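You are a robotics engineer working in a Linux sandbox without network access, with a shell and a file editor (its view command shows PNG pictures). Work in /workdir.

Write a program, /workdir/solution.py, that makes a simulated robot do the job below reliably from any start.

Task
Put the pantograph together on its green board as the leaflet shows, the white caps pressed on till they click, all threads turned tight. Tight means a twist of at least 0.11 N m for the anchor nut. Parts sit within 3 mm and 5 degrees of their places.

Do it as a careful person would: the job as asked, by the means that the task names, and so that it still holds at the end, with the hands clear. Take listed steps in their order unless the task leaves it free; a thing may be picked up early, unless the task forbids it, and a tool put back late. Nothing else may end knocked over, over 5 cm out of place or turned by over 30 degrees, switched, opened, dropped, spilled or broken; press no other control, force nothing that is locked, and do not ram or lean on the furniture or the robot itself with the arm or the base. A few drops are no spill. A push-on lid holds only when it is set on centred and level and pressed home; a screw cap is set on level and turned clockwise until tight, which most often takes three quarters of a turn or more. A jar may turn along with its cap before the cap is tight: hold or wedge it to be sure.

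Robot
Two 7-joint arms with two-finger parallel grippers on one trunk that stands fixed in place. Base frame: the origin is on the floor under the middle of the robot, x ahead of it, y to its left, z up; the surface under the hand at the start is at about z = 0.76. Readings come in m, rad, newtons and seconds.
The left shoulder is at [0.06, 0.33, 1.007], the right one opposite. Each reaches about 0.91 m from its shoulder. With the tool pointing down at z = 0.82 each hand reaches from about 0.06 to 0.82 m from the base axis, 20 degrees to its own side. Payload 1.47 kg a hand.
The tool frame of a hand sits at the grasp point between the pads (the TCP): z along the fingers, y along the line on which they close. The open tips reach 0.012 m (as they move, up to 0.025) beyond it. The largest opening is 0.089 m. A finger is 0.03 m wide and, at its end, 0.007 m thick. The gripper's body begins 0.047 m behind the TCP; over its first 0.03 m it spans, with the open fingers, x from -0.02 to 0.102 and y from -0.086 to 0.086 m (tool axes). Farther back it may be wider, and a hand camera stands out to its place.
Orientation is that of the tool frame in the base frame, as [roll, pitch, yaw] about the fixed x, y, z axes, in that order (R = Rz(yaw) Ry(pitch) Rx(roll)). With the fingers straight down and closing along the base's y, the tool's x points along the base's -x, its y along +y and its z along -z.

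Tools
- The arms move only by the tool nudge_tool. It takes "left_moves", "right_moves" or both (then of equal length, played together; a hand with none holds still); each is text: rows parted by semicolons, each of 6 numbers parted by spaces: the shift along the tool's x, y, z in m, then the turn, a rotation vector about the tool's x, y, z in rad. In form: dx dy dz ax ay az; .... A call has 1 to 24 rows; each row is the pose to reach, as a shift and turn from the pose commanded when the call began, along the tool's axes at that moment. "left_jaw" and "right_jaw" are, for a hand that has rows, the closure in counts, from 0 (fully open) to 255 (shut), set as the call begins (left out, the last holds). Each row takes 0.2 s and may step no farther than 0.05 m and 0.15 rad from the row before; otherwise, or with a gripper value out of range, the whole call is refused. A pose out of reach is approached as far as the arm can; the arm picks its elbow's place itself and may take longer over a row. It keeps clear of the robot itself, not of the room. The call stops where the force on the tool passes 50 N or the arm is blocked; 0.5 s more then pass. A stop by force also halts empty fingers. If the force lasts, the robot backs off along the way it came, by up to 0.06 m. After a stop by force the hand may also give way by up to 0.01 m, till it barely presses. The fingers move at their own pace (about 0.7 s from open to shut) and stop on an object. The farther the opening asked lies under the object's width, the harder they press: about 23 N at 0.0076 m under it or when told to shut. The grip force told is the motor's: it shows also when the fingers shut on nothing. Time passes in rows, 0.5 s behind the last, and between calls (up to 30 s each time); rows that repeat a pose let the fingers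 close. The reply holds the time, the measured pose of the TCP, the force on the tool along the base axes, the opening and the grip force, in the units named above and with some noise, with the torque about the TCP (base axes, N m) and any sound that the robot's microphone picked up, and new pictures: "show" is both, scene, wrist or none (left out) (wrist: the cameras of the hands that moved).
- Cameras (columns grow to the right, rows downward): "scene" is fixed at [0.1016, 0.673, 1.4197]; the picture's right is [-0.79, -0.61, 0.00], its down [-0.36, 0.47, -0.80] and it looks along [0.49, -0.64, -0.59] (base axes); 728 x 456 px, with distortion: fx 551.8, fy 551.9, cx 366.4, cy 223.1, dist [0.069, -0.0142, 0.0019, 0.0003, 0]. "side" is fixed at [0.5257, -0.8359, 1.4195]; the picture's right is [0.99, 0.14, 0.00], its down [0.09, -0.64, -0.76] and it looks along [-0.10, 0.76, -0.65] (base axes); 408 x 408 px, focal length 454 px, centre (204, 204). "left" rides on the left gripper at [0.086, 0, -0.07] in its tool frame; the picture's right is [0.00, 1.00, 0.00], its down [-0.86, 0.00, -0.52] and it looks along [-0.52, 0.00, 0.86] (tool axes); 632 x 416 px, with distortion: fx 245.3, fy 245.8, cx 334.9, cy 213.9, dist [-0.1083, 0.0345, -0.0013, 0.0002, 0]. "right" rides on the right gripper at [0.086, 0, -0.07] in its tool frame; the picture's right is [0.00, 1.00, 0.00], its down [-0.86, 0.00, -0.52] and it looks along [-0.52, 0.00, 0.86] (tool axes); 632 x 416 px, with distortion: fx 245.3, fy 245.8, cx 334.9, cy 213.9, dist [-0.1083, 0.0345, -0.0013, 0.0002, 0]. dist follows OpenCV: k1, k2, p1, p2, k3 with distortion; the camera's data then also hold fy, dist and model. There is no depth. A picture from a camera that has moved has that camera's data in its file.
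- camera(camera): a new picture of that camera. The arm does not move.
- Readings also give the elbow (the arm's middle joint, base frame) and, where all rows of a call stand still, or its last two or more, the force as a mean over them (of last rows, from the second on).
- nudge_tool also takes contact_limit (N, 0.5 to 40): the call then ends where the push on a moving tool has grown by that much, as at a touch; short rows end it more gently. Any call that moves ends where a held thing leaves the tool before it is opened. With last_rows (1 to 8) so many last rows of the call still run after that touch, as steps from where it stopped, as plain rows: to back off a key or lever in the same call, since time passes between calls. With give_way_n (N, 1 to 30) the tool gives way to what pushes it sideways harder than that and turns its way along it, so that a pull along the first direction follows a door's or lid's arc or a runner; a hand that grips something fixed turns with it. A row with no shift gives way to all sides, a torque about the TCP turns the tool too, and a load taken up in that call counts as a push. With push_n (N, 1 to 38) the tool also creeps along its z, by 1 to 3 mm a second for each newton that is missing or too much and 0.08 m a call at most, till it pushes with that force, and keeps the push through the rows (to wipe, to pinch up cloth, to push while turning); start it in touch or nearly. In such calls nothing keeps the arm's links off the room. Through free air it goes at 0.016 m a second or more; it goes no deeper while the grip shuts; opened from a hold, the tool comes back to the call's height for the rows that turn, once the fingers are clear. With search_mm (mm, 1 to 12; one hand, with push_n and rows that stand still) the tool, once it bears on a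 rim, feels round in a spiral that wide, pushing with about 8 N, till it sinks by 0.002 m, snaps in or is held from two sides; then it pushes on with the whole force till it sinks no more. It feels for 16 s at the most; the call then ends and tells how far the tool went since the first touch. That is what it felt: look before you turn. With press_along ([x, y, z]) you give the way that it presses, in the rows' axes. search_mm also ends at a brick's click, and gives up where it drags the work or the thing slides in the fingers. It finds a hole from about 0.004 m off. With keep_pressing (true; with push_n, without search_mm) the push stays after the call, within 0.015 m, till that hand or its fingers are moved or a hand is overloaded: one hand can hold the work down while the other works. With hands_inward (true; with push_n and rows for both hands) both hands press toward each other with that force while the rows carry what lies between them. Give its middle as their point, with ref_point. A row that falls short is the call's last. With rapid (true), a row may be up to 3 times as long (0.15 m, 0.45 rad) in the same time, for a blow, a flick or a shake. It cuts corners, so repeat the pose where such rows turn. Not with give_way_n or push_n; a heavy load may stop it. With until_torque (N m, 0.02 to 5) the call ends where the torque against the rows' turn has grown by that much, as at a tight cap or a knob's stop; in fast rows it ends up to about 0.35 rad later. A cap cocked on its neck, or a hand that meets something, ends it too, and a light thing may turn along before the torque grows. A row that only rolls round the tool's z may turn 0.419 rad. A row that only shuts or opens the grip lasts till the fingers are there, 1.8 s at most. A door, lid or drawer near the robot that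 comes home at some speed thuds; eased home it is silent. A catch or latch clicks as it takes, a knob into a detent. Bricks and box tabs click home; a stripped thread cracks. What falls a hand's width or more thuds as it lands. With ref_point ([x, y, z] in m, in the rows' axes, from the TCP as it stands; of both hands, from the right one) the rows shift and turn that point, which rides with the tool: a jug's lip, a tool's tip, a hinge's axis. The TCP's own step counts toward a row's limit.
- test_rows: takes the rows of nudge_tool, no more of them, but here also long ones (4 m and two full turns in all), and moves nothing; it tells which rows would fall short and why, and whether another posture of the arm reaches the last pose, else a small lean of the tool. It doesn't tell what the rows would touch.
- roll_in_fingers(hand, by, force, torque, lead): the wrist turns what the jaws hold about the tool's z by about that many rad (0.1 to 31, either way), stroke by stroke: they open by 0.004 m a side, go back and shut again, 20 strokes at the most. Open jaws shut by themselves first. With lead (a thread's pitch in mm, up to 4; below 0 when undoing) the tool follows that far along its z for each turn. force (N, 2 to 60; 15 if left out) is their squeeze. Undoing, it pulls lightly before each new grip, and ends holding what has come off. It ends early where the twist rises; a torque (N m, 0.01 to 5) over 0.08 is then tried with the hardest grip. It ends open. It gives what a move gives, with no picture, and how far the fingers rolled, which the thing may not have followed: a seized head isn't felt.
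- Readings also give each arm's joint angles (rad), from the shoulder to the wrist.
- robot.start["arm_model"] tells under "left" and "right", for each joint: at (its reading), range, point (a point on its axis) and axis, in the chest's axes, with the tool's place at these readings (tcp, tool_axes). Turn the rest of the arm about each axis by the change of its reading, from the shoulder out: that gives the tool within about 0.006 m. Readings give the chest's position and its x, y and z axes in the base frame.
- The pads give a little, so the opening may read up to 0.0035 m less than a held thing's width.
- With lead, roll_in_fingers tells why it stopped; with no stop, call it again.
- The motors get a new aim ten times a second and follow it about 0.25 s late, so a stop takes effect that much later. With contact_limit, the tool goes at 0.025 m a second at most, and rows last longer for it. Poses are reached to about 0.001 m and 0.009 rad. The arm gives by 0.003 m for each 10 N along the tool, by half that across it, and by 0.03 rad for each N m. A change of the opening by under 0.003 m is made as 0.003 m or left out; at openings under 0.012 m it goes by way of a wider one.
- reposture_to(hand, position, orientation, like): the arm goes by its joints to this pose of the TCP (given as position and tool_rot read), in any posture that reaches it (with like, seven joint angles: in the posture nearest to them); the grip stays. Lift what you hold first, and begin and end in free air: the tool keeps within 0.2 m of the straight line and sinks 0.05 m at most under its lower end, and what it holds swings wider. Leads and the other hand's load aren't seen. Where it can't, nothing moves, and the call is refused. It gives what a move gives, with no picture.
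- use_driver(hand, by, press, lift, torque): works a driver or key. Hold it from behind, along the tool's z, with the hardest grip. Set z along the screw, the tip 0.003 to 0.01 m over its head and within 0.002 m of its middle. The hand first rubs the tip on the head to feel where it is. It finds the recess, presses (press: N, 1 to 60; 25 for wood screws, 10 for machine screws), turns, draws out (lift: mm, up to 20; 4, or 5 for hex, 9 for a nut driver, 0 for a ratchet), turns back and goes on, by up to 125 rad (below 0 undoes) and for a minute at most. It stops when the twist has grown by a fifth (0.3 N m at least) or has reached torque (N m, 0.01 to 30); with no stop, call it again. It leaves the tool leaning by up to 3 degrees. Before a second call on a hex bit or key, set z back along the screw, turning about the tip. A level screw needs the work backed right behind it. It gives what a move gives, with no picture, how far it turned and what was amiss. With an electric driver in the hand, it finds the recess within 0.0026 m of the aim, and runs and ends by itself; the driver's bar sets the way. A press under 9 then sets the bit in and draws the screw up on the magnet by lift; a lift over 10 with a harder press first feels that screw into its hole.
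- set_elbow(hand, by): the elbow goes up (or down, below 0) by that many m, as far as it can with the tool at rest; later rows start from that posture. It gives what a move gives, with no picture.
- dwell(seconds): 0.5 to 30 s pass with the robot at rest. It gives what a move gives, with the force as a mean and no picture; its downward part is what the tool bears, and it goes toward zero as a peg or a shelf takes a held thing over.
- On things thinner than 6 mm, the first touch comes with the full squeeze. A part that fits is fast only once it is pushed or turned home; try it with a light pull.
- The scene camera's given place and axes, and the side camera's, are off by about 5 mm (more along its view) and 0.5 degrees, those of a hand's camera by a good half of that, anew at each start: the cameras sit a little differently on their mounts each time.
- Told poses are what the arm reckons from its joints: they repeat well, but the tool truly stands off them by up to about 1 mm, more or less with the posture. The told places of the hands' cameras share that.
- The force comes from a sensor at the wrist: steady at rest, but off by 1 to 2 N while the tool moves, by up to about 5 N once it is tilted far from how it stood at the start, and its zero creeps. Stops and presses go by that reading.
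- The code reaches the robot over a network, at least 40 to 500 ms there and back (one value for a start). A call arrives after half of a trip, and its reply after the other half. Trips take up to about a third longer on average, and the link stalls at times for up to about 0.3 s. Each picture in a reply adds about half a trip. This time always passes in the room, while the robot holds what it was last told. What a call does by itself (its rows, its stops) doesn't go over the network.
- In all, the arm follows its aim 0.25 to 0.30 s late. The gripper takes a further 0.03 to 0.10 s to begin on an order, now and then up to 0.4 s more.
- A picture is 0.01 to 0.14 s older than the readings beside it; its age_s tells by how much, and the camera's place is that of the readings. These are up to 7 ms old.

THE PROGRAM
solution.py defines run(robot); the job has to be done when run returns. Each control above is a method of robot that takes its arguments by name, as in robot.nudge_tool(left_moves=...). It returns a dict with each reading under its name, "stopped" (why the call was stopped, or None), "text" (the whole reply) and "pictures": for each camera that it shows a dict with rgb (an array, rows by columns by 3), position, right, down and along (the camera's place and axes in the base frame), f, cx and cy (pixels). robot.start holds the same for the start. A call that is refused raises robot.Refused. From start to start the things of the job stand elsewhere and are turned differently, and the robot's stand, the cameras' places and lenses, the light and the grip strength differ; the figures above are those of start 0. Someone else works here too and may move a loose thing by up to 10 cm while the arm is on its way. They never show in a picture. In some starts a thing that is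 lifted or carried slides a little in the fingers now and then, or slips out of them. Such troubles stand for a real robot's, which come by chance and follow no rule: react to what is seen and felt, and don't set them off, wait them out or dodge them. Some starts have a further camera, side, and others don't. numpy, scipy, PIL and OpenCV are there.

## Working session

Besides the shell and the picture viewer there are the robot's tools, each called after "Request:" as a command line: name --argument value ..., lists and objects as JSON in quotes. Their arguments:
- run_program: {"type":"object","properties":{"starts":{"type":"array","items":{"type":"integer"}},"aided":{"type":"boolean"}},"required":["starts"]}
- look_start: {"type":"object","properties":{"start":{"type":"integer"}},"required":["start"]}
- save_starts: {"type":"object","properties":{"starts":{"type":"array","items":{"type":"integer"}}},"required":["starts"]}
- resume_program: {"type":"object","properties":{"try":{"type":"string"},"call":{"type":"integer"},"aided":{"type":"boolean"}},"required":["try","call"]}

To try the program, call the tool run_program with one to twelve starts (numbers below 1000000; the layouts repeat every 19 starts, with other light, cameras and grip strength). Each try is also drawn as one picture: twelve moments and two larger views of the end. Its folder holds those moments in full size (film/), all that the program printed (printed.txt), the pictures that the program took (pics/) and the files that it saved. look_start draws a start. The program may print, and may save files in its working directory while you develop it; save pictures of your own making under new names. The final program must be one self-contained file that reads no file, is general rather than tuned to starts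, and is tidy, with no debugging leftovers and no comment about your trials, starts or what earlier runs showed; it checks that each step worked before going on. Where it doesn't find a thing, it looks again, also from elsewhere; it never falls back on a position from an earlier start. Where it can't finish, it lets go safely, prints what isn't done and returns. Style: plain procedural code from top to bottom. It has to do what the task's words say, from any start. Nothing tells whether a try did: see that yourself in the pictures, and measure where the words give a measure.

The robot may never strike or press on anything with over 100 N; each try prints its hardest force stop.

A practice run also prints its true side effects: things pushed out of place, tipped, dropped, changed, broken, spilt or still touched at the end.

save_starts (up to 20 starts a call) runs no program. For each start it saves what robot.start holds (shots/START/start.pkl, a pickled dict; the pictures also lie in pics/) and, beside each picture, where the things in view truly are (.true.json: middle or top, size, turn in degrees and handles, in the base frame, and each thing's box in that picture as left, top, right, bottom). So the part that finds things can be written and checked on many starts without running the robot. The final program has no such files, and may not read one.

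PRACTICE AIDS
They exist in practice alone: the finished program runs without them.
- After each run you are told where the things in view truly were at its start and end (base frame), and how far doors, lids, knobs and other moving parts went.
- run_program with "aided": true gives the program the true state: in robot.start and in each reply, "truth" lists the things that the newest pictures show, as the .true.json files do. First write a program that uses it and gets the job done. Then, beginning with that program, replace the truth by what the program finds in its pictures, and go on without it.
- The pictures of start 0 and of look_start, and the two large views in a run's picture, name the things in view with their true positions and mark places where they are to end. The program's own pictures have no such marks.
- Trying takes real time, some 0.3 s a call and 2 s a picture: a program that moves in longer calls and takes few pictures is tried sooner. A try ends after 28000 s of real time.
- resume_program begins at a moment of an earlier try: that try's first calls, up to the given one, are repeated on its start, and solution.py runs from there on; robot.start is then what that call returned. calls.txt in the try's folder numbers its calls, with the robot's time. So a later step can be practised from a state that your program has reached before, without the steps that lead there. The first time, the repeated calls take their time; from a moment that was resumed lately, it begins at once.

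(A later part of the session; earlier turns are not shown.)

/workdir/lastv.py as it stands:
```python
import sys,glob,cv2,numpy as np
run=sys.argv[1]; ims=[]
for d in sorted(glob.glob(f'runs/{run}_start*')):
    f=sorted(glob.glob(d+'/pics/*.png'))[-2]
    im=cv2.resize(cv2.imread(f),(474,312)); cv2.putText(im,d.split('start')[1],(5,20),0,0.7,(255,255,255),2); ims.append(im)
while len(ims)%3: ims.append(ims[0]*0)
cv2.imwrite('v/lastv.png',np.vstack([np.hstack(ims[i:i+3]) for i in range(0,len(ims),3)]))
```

Request:
run_program --starts '[164,165,166,167,168,169,189,246,5003,77781]' --aided false

```text
start 164: the program ran to its end; ended at 1447 s after 330 calls; force stops 0; side effects: none; picture: runs/063_start164/film.png
truly, at the start (base frame, m): setting board middle [0.443, 0.029, 0.778], turned -90.0 degrees; pivot foot middle [0.388, -0.245, 0.782], turned 125.0 degrees; pivot foot middle [0.531, -0.258, 0.782], turned -70.0 degrees; pivot foot middle [0.414, -0.297, 0.782], turned -96.0 degrees; tracer foot middle [0.589, -0.394, 0.771], turned 6.0 degrees; long arm middle [0.454, 0.393, 0.776], turned 3.0 degrees; long arm middle [0.457, 0.343, 0.776], turned 3.0 degrees; short arm middle [0.46, 0.294, 0.776], turned 3.0 degrees; short arm middle [0.463, 0.244, 0.776], turned 3.0 degrees; lead holder middle [0.618, -0.158, 0.767], turned -76.0 degrees; ring weight middle [0.419, -0.367, 0.771], turned 31.0 degrees; pivot cap middle [0.371, -0.31, 0.772], turned 96.0 degrees; pivot cap middle [0.33, -0.336, 0.766], turned 122.0 degrees; pivot cap middle [0.573, -0.274, 0.772], turned -76.0 degrees; pivot cap middle [0.523, -0.301, 0.772], turned 162.0 degrees; anchor nut middle [0.474, -0.243, 0.772], turned 64.0 degrees
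truly, at the end (base frame, m): setting board middle [0.443, 0.029, 0.778], turned -90.0 degrees; pivot foot middle [0.526, 0.029, 0.783], turned -132.0 degrees; pivot foot middle [0.446, 0.093, 0.783], turned 34.0 degrees; pivot foot middle [0.446, -0.037, 0.783], turned -12.0 degrees; tracer foot middle [0.366, 0.028, 0.783], turned 61.0 degrees; long arm middle [0.446, -0.036, 0.788], turned 39.0 degrees; long arm middle [0.446, 0.093, 0.783], turned -39.0 degrees; short arm middle [0.406, 0.061, 0.788], turned 39.0 degrees; short arm middle [0.406, -0.004, 0.783], turned -39.0 degrees; lead holder middle [0.366, -0.101, 0.798], turned 89.0 degrees; ring weight middle [0.367, -0.101, 0.813], turned 62.0 degrees; pivot cap middle [0.366, 0.028, 0.798], turned 147.0 degrees; pivot cap middle [0.446, 0.093, 0.798], turned 158.0 degrees; pivot cap middle [0.446, -0.037, 0.798], turned -46.0 degrees; pivot cap middle [0.526, 0.029, 0.798], turned -157.0 degrees; anchor nut middle [0.365, 0.158, 0.792], turned 108.0 degrees
The pantograph is put together.

start 165: the program ran to its end; ended at 1508 s after 365 calls; force stops 0; side effects: none; picture: runs/063_start165/film.png
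truly, at the start (base frame, m): setting board middle [0.661, 0.071, 0.778], turned -86.0 degrees; pivot foot middle [0.763, -0.175, 0.782], turned 14.0 degrees; pivot foot middle [0.55, -0.195, 0.782], turned 122.0 degrees; pivot foot middle [0.678, -0.294, 0.782], turned -15.0 degrees; tracer foot middle [0.809, -0.162, 0.782], turned -108.0 degrees; long arm middle [0.677, 0.441, 0.776], turned -3.0 degrees; long arm middle [0.674, 0.391, 0.776], turned -3.0 degrees; short arm middle [0.671, 0.341, 0.776], turned -3.0 degrees; short arm middle [0.669, 0.291, 0.776], turned -3.0 degrees; lead holder middle [0.528, -0.145, 0.767], turned -16.0 degrees; ring weight middle [0.63, -0.134, 0.771], turned -73.0 degrees; pivot cap middle [0.757, -0.262, 0.772], turned -72.0 degrees; pivot cap middle [0.641, -0.2, 0.772], turned -18.0 degrees; pivot cap middle [0.541, -0.259, 0.772], turned 163.0 degrees; pivot cap middle [0.633, -0.242, 0.772], turned 96.0 degrees; anchor nut middle [0.717, -0.202, 0.772], turned -131.0 degrees
truly, at the end (base frame, m): setting board middle [0.66, 0.072, 0.778], turned -86.0 degrees; pivot foot middle [0.658, 0.137, 0.783], turned 52.0 degrees; pivot foot middle [0.743, 0.078, 0.783], turned 148.0 degrees; pivot foot middle [0.668, 0.008, 0.783], turned 14.0 degrees; tracer foot middle [0.584, 0.067, 0.783], turned -107.0 degrees; long arm middle [0.668, 0.008, 0.788], turned 43.0 degrees; long arm middle [0.658, 0.137, 0.783], turned -35.0 degrees; short arm middle [0.621, 0.102, 0.788], turned 43.0 degrees; short arm middle [0.626, 0.037, 0.783], turned -35.0 degrees; lead holder middle [0.592, -0.063, 0.798], turned 147.0 degrees; ring weight middle [0.593, -0.063, 0.813], turned -44.0 degrees; pivot cap middle [0.584, 0.067,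 0.798], turned -49.0 degrees; pivot cap middle [0.743, 0.078, 0.798], turned -28.0 degrees; pivot cap middle [0.658, 0.137, 0.798], turned -165.0 degrees; pivot cap middle [0.668, 0.008, 0.798], turned 150.0 degrees; anchor nut middle [0.574, 0.196, 0.792], turned -83.0 degrees
The pantograph is put together.

start 166: the program ran to its end; ended at 1514 s after 362 calls; force stops 0; side effects: none; picture: runs/063_start166/film.png
truly, at the start (base frame, m): setting board middle [0.68, 0.12, 0.778], turned -90.0 degrees; pivot foot middle [0.714, -0.125, 0.782], turned 162.0 degrees; pivot foot middle [0.632, -0.199, 0.782], turned -40.0 degrees; pivot foot middle [0.723, -0.214, 0.782], turned -63.0 degrees; tracer foot middle [0.785, -0.284, 0.778], turned -90.0 degrees; long arm middle [0.675, 0.491, 0.776], turned 1.0 degrees; long arm middle [0.676, 0.441, 0.776], turned 1.0 degrees; short arm middle [0.676, 0.391, 0.776], turned 1.0 degrees; short arm middle [0.677, 0.341, 0.776], turned 1.0 degrees; lead holder middle [0.718, -0.179, 0.773], turned -106.0 degrees; ring weight middle [0.658, -0.281, 0.769], turned -97.0 degrees; pivot cap middle [0.789, -0.092, 0.772], turned 142.0 degrees; pivot cap middle [0.542, -0.21, 0.772], turned -161.0 degrees; pivot cap middle [0.669, -0.131, 0.772], turned 164.0 degrees; pivot cap middle [0.641, -0.093, 0.772], turned 159.0 degrees; anchor nut middle [0.541, -0.075, 0.772], turned 7.0 degrees
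truly, at the end (base frame, m): setting board middle [0.68, 0.12, 0.778], turned -90.0 degrees; pivot foot middle [0.683, 0.184, 0.783], turned -126.0 degrees; pivot foot middle [0.763, 0.12, 0.783], turned -18.0 degrees; pivot foot middle [0.683, 0.055, 0.783], turned -98.0 degrees; tracer foot middle [0.603, 0.119, 0.783], turned -24.0 degrees; long arm middle [0.683, 0.055, 0.788], turned 39.0 degrees; long arm middle [0.683, 0.184, 0.783], turned -39.0 degrees; short arm middle [0.643, 0.152, 0.788], turned 39.0 degrees; short arm middle [0.642, 0.087, 0.783], turned -39.0 degrees; lead holder middle [0.603, -0.01, 0.798], turned 108.0 degrees; ring weight middle [0.603, -0.01, 0.813], turned -172.0 degrees; pivot cap middle [0.763, 0.12, 0.798], turned 117.0 degrees; pivot cap middle [0.683, 0.184, 0.798], turned -96.0 degrees; pivot cap middle [0.603, 0.119, 0.798], turned 179.0 degrees; pivot cap middle [0.683, 0.055, 0.798], turned -173.0 degrees; anchor nut middle [0.602, 0.249, 0.792], turned 41.0 degrees
The pantograph is put together.

start 167: the program ran to its end; ended at 1535 s after 376 calls; force stops 0; side effects: none; picture: runs/063_start167/film.png
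truly, at the start (base frame, m): setting board middle [0.514, 0.076, 0.778], turned -87.0 degrees; pivot foot middle [0.596, -0.304, 0.782], turned -70.0 degrees; pivot foot middle [0.673, -0.149, 0.778], turned 13.0 degrees; pivot foot middle [0.552, -0.252, 0.782], turned -30.0 degrees; tracer foot middle [0.402, -0.255, 0.782], turned -57.0 degrees; long arm middle [0.514, 0.449, 0.776], turned -3.0 degrees; long arm middle [0.512, 0.399, 0.776], turned -3.0 degrees; short arm middle [0.51, 0.349, 0.776], turned -3.0 degrees; short arm middle [0.507, 0.299, 0.776], turned -3.0 degrees; lead holder middle [0.5, -0.294, 0.773], turned 145.0 degrees; ring weight middle [0.401, -0.315, 0.771], turned -159.0 degrees; pivot cap middle [0.575, -0.176, 0.772], turned 26.0 degrees; pivot cap middle [0.413, -0.111, 0.769], turned -80.0 degrees; pivot cap middle [0.415, -0.2, 0.772], turned -58.0 degrees; pivot cap middle [0.659, -0.204, 0.772], turned -141.0 degrees; anchor nut middle [0.468, -0.185, 0.772], turned -147.0 degrees
truly, at the end (base frame, m): setting board middle [0.514, 0.075, 0.778], turned -87.0 degrees; pivot foot middle [0.597, 0.08, 0.783], turned -44.0 degrees; pivot foot middle [0.513, 0.14, 0.783], turned 79.0 degrees; pivot foot middle [0.521, 0.011, 0.783], turned -4.0 degrees; tracer foot middle [0.437, 0.07, 0.783], turned -32.0 degrees; long arm middle [0.521, 0.011, 0.788], turned -137.0 degrees; long arm middle [0.513, 0.14, 0.783], turned -36.0 degrees; short arm middle [0.475, 0.105, 0.788], turned 43.0 degrees; short arm middle [0.479, 0.04, 0.783], turned -36.0 degrees; lead holder middle [0.445, -0.059, 0.798], turned 34.0 degrees; ring weight middle [0.446, -0.059, 0.813], turned -138.0 degrees; pivot cap middle [0.521, 0.011, 0.798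], turned 51.0 degrees; pivot cap middle [0.437, 0.07, 0.798], turned -108.0 degrees; pivot cap middle [0.513, 0.14, 0.798], turned -52.0 degrees; pivot cap middle [0.597, 0.08, 0.798], turned -126.0 degrees; anchor nut middle [0.43, 0.201, 0.792], turned -142.0 degrees
cap right: a cap has moved
The pantograph is put together.

start 168: the program ran to its end; ended at 1531 s after 344 calls; force stops 0; side effects: none; picture: runs/063_start168/film.png
truly, at the start (base frame, m): setting board middle [0.61, 0.067, 0.778], turned -87.0 degrees; pivot foot middle [0.753, -0.169, 0.782], turned -80.0 degrees; pivot foot middle [0.728, -0.255, 0.782], turned -126.0 degrees; pivot foot middle [0.567, -0.333, 0.776], turned -34.0 degrees; tracer foot middle [0.504, -0.237, 0.782], turned 153.0 degrees; long arm middle [0.615, 0.451, 0.776], turned 5.0 degrees; long arm middle [0.619, 0.401, 0.776], turned 5.0 degrees; short arm middle [0.623, 0.351, 0.776], turned 5.0 degrees; short arm middle [0.627, 0.301, 0.776], turned 5.0 degrees; lead holder middle [0.543, -0.286, 0.773], turned 47.0 degrees; ring weight middle [0.671, -0.147, 0.771], turned -85.0 degrees; pivot cap middle [0.753, -0.216, 0.772], turned 81.0 degrees; pivot cap middle [0.668, -0.188, 0.772], turned 57.0 degrees; pivot cap middle [0.739, -0.331, 0.766], turned 47.0 degrees; pivot cap middle [0.579, -0.148, 0.772], turned 138.0 degrees; anchor nut middle [0.515, -0.194, 0.772], turned 101.0 degrees
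truly, at the end (base frame, m): setting board middle [0.609, 0.067, 0.778], turned -87.0 degrees; pivot foot middle [0.692, 0.072, 0.783], turned -61.0 degrees; pivot foot middle [0.608, 0.132, 0.783], turned -94.0 degrees; pivot foot middle [0.616, 0.003, 0.783], turned -2.0 degrees; tracer foot middle [0.532, 0.062, 0.783], turned 152.0 degrees; long arm middle [0.608, 0.132, 0.783], turned -36.0 degrees; long arm middle [0.617, 0.002, 0.788], turned 43.0 degrees; short arm middle [0.571, 0.097, 0.788], turned 43.0 degrees; short arm middle [0.575, 0.032, 0.783], turned -35.0 degrees; lead holder middle [0.54, -0.067, 0.798], turned 34.0 degrees; ring weight middle [0.541, -0.067, 0.813], turned -70.0 degrees; pivot cap middle [0.616, 0.003, 0.798], turned 122.0 degrees; pivot cap middle [0.692, 0.072, 0.798], turned 140.0 degrees; pivot cap middle [0.532, 0.062, 0.798], turned 89.0 degrees; pivot cap middle [0.608, 0.132, 0.798], turned 128.0 degrees; anchor nut middle [0.525, 0.193, 0.792], turned 126.0 degrees
foot right: a foot is not where it was seen
The pantograph is put together.

start 169: the program ran to its end; ended at 1686 s after 380 calls; force stops 0; side effects: none; picture: runs/063_start169/film.png
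truly, at the start (base frame, m): setting board middle [0.516, -0.024, 0.778], turned -88.0 degrees; pivot foot middle [0.672, -0.238, 0.776], turned -109.0 degrees; pivot foot middle [0.412, -0.349, 0.782], turned 175.0 degrees; pivot foot middle [0.65, -0.287, 0.782], turned 131.0 degrees; tracer foot middle [0.463, -0.262, 0.782], turned 46.0 degrees; long arm middle [0.518, 0.345, 0.776], turned -5.0 degrees; long arm middle [0.514, 0.295, 0.776], turned -5.0 degrees; short arm middle [0.51, 0.246, 0.776], turned -5.0 degrees; short arm middle [0.506, 0.196, 0.776], turned -5.0 degrees; lead holder middle [0.457, -0.198, 0.767], turned -66.0 degrees; ring weight middle [0.516, -0.297, 0.771], turned -173.0 degrees; pivot cap middle [0.411, -0.239, 0.772], turned -173.0 degrees; pivot cap middle [0.377, -0.283, 0.766], turned -176.0 degrees; pivot cap middle [0.587, -0.346, 0.772], turned 18.0 degrees; pivot cap middle [0.614, -0.235, 0.772], turned -28.0 degrees; anchor nut middle [0.527, -0.237, 0.772], turned -5.0 degrees
truly, at the end (base frame, m): setting board middle [0.516, -0.025, 0.778], turned -88.0 degrees; pivot foot middle [0.522, -0.09, 0.783], turned -84.0 degrees; pivot foot middle [0.599, -0.022, 0.783], turned 141.0 degrees; pivot foot middle [0.516, 0.04, 0.783], turned 178.0 degrees; tracer foot middle [0.439, -0.029, 0.783], turned 85.0 degrees; long arm middle [0.521, -0.09, 0.788], turned 42.0 degrees; long arm middle [0.516, 0.039, 0.783], turned -37.0 degrees; short arm middle [0.477, 0.006, 0.788], turned 41.0 degrees; short arm middle [0.48, -0.059, 0.783], turned -37.0 degrees; lead holder middle [0.444, -0.158, 0.798], turned -87.0 degrees; ring weight middle [0.445, -0.157, 0.813], turned -141.0 degrees; pivot cap middle [0.522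, -0.09, 0.798], turned -164.0 degrees; pivot cap middle [0.516, 0.04, 0.798], turned -137.0 degrees; pivot cap middle [0.439, -0.029, 0.798], turned 66.0 degrees; pivot cap middle [0.599, -0.022, 0.798], turned 0.0 degrees; anchor nut middle [0.433, 0.101, 0.792], turned 39.0 degrees
arm 3: a part slipped out of the left hand
The pantograph is put together.

start 189: the program ran to its end; ended at 1740 s after 407 calls; force stops 0; side effects: none; picture: runs/063_start189/film.png
truly, at the start (base frame, m): setting board middle [0.648, -0.033, 0.778], turned 85.0 degrees; pivot foot middle [0.714, -0.401, 0.782], turned -154.0 degrees; pivot foot middle [0.528, -0.416, 0.782], turned 129.0 degrees; pivot foot middle [0.611, -0.361, 0.782], turned 56.0 degrees; tracer foot middle [0.667, -0.369, 0.782], turned 107.0 degrees; long arm middle [0.632, 0.356, 0.776], turned -1.0 degrees; long arm middle [0.631, 0.306, 0.776], turned -1.0 degrees; short arm middle [0.631, 0.256, 0.776], turned -1.0 degrees; short arm middle [0.63, 0.206, 0.776], turned -1.0 degrees; lead holder middle [0.718, -0.325, 0.773], turned 176.0 degrees; ring weight middle [0.497, -0.317, 0.771], turned -80.0 degrees; pivot cap middle [0.603, -0.267, 0.772], turned -179.0 degrees; pivot cap middle [0.628, -0.321, 0.772], turned 22.0 degrees; pivot cap middle [0.506, -0.24, 0.772], turned 139.0 degrees; pivot cap middle [0.737, -0.231, 0.772], turned 125.0 degrees; anchor nut middle [0.477, -0.392, 0.766], turned -176.0 degrees
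truly, at the end (base frame, m): setting board middle [0.647, -0.033, 0.778], turned 85.0 degrees; pivot foot middle [0.564, -0.026, 0.783], turned -118.0 degrees; pivot foot middle [0.639, -0.097, 0.783], turned 155.0 degrees; pivot foot middle [0.649, 0.032, 0.783], turned 56.0 degrees; tracer foot middle [0.724, -0.039, 0.783], turned -93.0 degrees; long arm middle [0.638, -0.097, 0.783], turned -44.0 degrees; long arm middle [0.649, 0.032, 0.788], turned 34.0 degrees; short arm middle [0.681, -0.068, 0.788], turned -146.0 degrees; short arm middle [0.686, -0.003, 0.783], turned -44.0 degrees; lead holder middle [0.735, 0.089, 0.798], turned 18.0 degrees; ring weight middle [0.734, 0.089, 0.813], turned 22.0 degrees; pivot cap middle [0.639, -0.097, 0.798], turned -177.0 degrees; pivot cap middle [0.724, -0.039, 0.798], turned 70.0 degrees; pivot cap middle [0.649, 0.032, 0.798], turned 154.0 degrees; pivot cap middle [0.564, -0.026, 0.798], turned 92.0 degrees; anchor nut middle [0.713, -0.169, 0.792], turned -143.0 degrees
arm 1: a part slipped out of the left hand
nut: the fingers did not close on a nut
The pantograph is put together.

start 246: the program ran to its end; ended at 1411 s after 319 calls; force stops 0; side effects: none; picture: runs/063_start246/film.png
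truly, at the start (base frame, m): setting board middle [0.648, -0.033, 0.778], turned 85.0 degrees; pivot foot middle [0.714, -0.401, 0.782], turned -154.0 degrees; pivot foot middle [0.528, -0.416, 0.782], turned 129.0 degrees; pivot foot middle [0.611, -0.361, 0.782], turned 56.0 degrees; tracer foot middle [0.667, -0.369, 0.782], turned 107.0 degrees; long arm middle [0.632, 0.356, 0.776], turned -1.0 degrees; long arm middle [0.631, 0.306, 0.776], turned -1.0 degrees; short arm middle [0.631, 0.256, 0.776], turned -1.0 degrees; short arm middle [0.63, 0.206, 0.776], turned -1.0 degrees; lead holder middle [0.718, -0.325, 0.773], turned 176.0 degrees; ring weight middle [0.497, -0.317, 0.771], turned -80.0 degrees; pivot cap middle [0.603, -0.267, 0.772], turned -179.0 degrees; pivot cap middle [0.628, -0.321, 0.772], turned 22.0 degrees; pivot cap middle [0.506, -0.24, 0.772], turned 139.0 degrees; pivot cap middle [0.737, -0.231, 0.772], turned 125.0 degrees; anchor nut middle [0.477, -0.392, 0.766], turned -176.0 degrees
truly, at the end (base frame, m): setting board middle [0.648, -0.033, 0.778], turned 85.0 degrees; pivot foot middle [0.651, 0.032, 0.783], turned -111.0 degrees; pivot foot middle [0.64, -0.097, 0.783], turned 151.0 degrees; pivot foot middle [0.565, -0.026, 0.783], turned 56.0 degrees; tracer foot middle [0.725, -0.039, 0.783], turned -99.0 degrees; long arm middle [0.651, 0.032, 0.788], turned 34.0 degrees; long arm middle [0.639, -0.097, 0.783], turned -44.0 degrees; short arm middle [0.682, -0.068, 0.788], turned -146.0 degrees; short arm middle [0.687, -0.003, 0.783], turned -44.0 degrees; lead holder middle [0.736, 0.09, 0.798], turned 64.0 degrees; ring weight middle [0.736, 0.09, 0.813], turned 36.0 degrees; pivot cap middle [0.64, -0.097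, 0.798], turned -172.0 degrees; pivot cap middle [0.651, 0.032, 0.798], turned 48.0 degrees; pivot cap middle [0.565, -0.026, 0.798], turned 150.0 degrees; pivot cap middle [0.725, -0.039, 0.798], turned 99.0 degrees; anchor nut middle [0.714, -0.169, 0.792], turned -152.0 degrees
The pantograph is put together.

start 5003: the program ran to its end; ended at 1736 s after 406 calls; force stops 0; side effects: none; picture: runs/063_start5003/film.png
truly, at the start (base frame, m): setting board middle [0.534, 0.022, 0.778], turned -94.0 degrees; pivot foot middle [0.566, -0.225, 0.782], turned -91.0 degrees; pivot foot middle [0.445, -0.207, 0.782], turned 34.0 degrees; pivot foot middle [0.622, -0.366, 0.782], turned -74.0 degrees; tracer foot middle [0.466, -0.323, 0.782], turned -130.0 degrees; long arm middle [0.511, 0.405, 0.776], turned 0.0 degrees; long arm middle [0.51, 0.355, 0.776], turned 0.0 degrees; short arm middle [0.51, 0.305, 0.776], turned 0.0 degrees; short arm middle [0.51, 0.255, 0.776], turned 0.0 degrees; lead holder middle [0.584, -0.342, 0.773], turned -24.0 degrees; ring weight middle [0.396, -0.315, 0.771], turned 80.0 degrees; pivot cap middle [0.526, -0.252, 0.772], turned 113.0 degrees; pivot cap middle [0.392, -0.237, 0.772], turned 55.0 degrees; pivot cap middle [0.671, -0.253, 0.766], turned 169.0 degrees; pivot cap middle [0.565, -0.175, 0.772], turned 28.0 degrees; anchor nut middle [0.494, -0.207, 0.772], turned -172.0 degrees
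truly, at the end (base frame, m): setting board middle [0.533, 0.022, 0.778], turned -94.0 degrees; pivot foot middle [0.541, 0.086, 0.783], turned -59.0 degrees; pivot foot middle [0.532, -0.043, 0.783], turned 154.0 degrees; pivot foot middle [0.616, 0.017, 0.783], turned 92.0 degrees; tracer foot middle [0.457, 0.027, 0.783], turned -89.0 degrees; long arm middle [0.532, -0.043, 0.788], turned 36.0 degrees; long arm middle [0.54, 0.086, 0.783], turned -43.0 degrees; short arm middle [0.499, 0.056, 0.788], turned 35.0 degrees; short arm middle [0.495, -0.008, 0.783], turned -43.0 degrees; lead holder middle [0.448, -0.103, 0.798], turned -139.0 degrees; ring weight middle [0.448, -0.103, 0.813], turned 97.0 degrees; pivot cap middle [0.457, 0.027, 0.798], turned 157.0 degrees; pivot cap middle [0.541, 0.086, 0.798], turned 87.0 degrees; pivot cap middle [0.532, -0.043, 0.798], turned -162.0 degrees; pivot cap middle [0.616, 0.017, 0.798], turned 37.0 degrees; anchor nut middle [0.465, 0.157, 0.792], turned -143.0 degrees
foot top: a part slipped out of the right hand
foot tracer: a tracer is not where it was seen
ring: a part slipped out of the right hand
The pantograph is put together.

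start 77781: the program ran to its end; ended at 1570 s after 370 calls; force stops 0; side effects: none; picture: runs/063_start77781/film.png
truly, at the start (base frame, m): setting board middle [0.68, 0.12, 0.778], turned -90.0 degrees; pivot foot middle [0.714, -0.125, 0.782], turned 162.0 degrees; pivot foot middle [0.632, -0.199, 0.782], turned -40.0 degrees; pivot foot middle [0.723, -0.214, 0.782], turned -63.0 degrees; tracer foot middle [0.785, -0.284, 0.778], turned -90.0 degrees; long arm middle [0.675, 0.491, 0.776], turned 1.0 degrees; long arm middle [0.676, 0.441, 0.776], turned 1.0 degrees; short arm middle [0.676, 0.391, 0.776], turned 1.0 degrees; short arm middle [0.677, 0.341, 0.776], turned 1.0 degrees; lead holder middle [0.718, -0.179, 0.773], turned -106.0 degrees; ring weight middle [0.658, -0.281, 0.769], turned -97.0 degrees; pivot cap middle [0.789, -0.092, 0.772], turned 142.0 degrees; pivot cap middle [0.542, -0.21, 0.772], turned -161.0 degrees; pivot cap middle [0.669, -0.131, 0.772], turned 164.0 degrees; pivot cap middle [0.641, -0.093, 0.772], turned 159.0 degrees; anchor nut middle [0.541, -0.075, 0.772], turned 7.0 degrees
truly, at the end (base frame, m): setting board middle [0.68, 0.12, 0.778], turned -90.0 degrees; pivot foot middle [0.683, 0.185, 0.783], turned -148.0 degrees; pivot foot middle [0.763, 0.12, 0.783], turned -12.0 degrees; pivot foot middle [0.684, 0.055, 0.783], turned -107.0 degrees; tracer foot middle [0.604, 0.12, 0.783], turned -35.0 degrees; long arm middle [0.684, 0.055, 0.788], turned 39.0 degrees; long arm middle [0.683, 0.185, 0.783], turned -39.0 degrees; short arm middle [0.644, 0.087, 0.783], turned -39.0 degrees; short arm middle [0.644, 0.152, 0.788], turned 39.0 degrees; lead holder middle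 [0.604, -0.01, 0.798], turned 139.0 degrees; ring weight middle [0.604, -0.01, 0.813], turned -163.0 degrees; pivot cap middle [0.763, 0.12, 0.798], turned -174.0 degrees; pivot cap middle [0.683, 0.185, 0.798], turned -170.0 degrees; pivot cap middle [0.604, 0.12, 0.798], turned -168.0 degrees; pivot cap middle [0.684, 0.055, 0.798], turned 150.0 degrees; anchor nut middle [0.603, 0.25, 0.792], turned 34.0 degrees
The pantograph is put together.
```

```bash
cd /workdir && python3 lastv.py 063; cmp solution.py runs/063_start164/solution.py && echo same; grep -l "slipped" runs/06[23]_start*/printed.txt | wc -l; grep -h "slipped" runs/06[23]_start*/printed.txt | wc -l; grep -l -E "not where|has moved|did not close" runs/06[23]_start*/printed.txt | wc -l; for d in runs/06[23]_start*; do echo -n "$(basename $d):$(grep -c roll_in $d/calls.txt) "; done; grep -n "NUT_TORQUE =" solution.py
```

```text
same
8
10
7
062_start152:5 062_start153:5 062_start154:5 062_start155:5 062_start156:5 062_start157:5 062_start158:5 062_start159:5 062_start160:5 062_start161:5 062_start162:5 062_start163:5 063_start164:5 063_start165:5 063_start166:5 063_start167:5 063_start168:5 063_start169:5 063_start189:5 063_start246:5 063_start5003:5 063_start77781:5 1757:NUT_TORQUE = 0.18
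```

View /workdir/v/lastv.png

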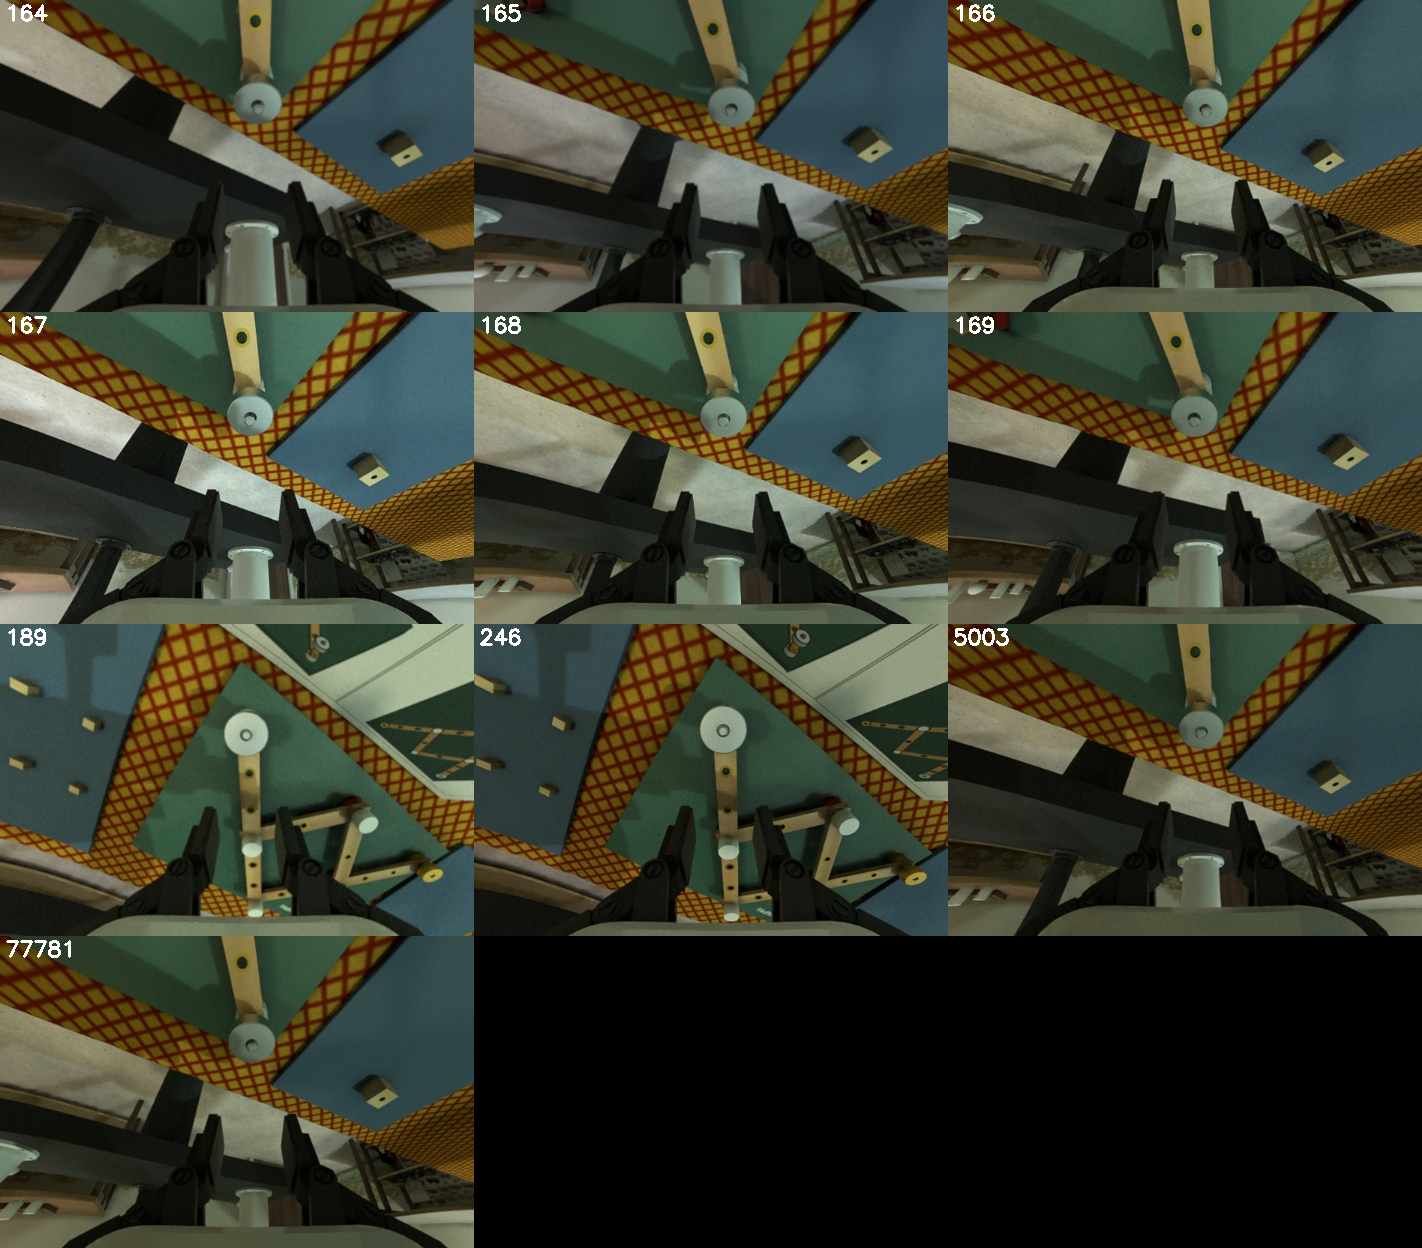

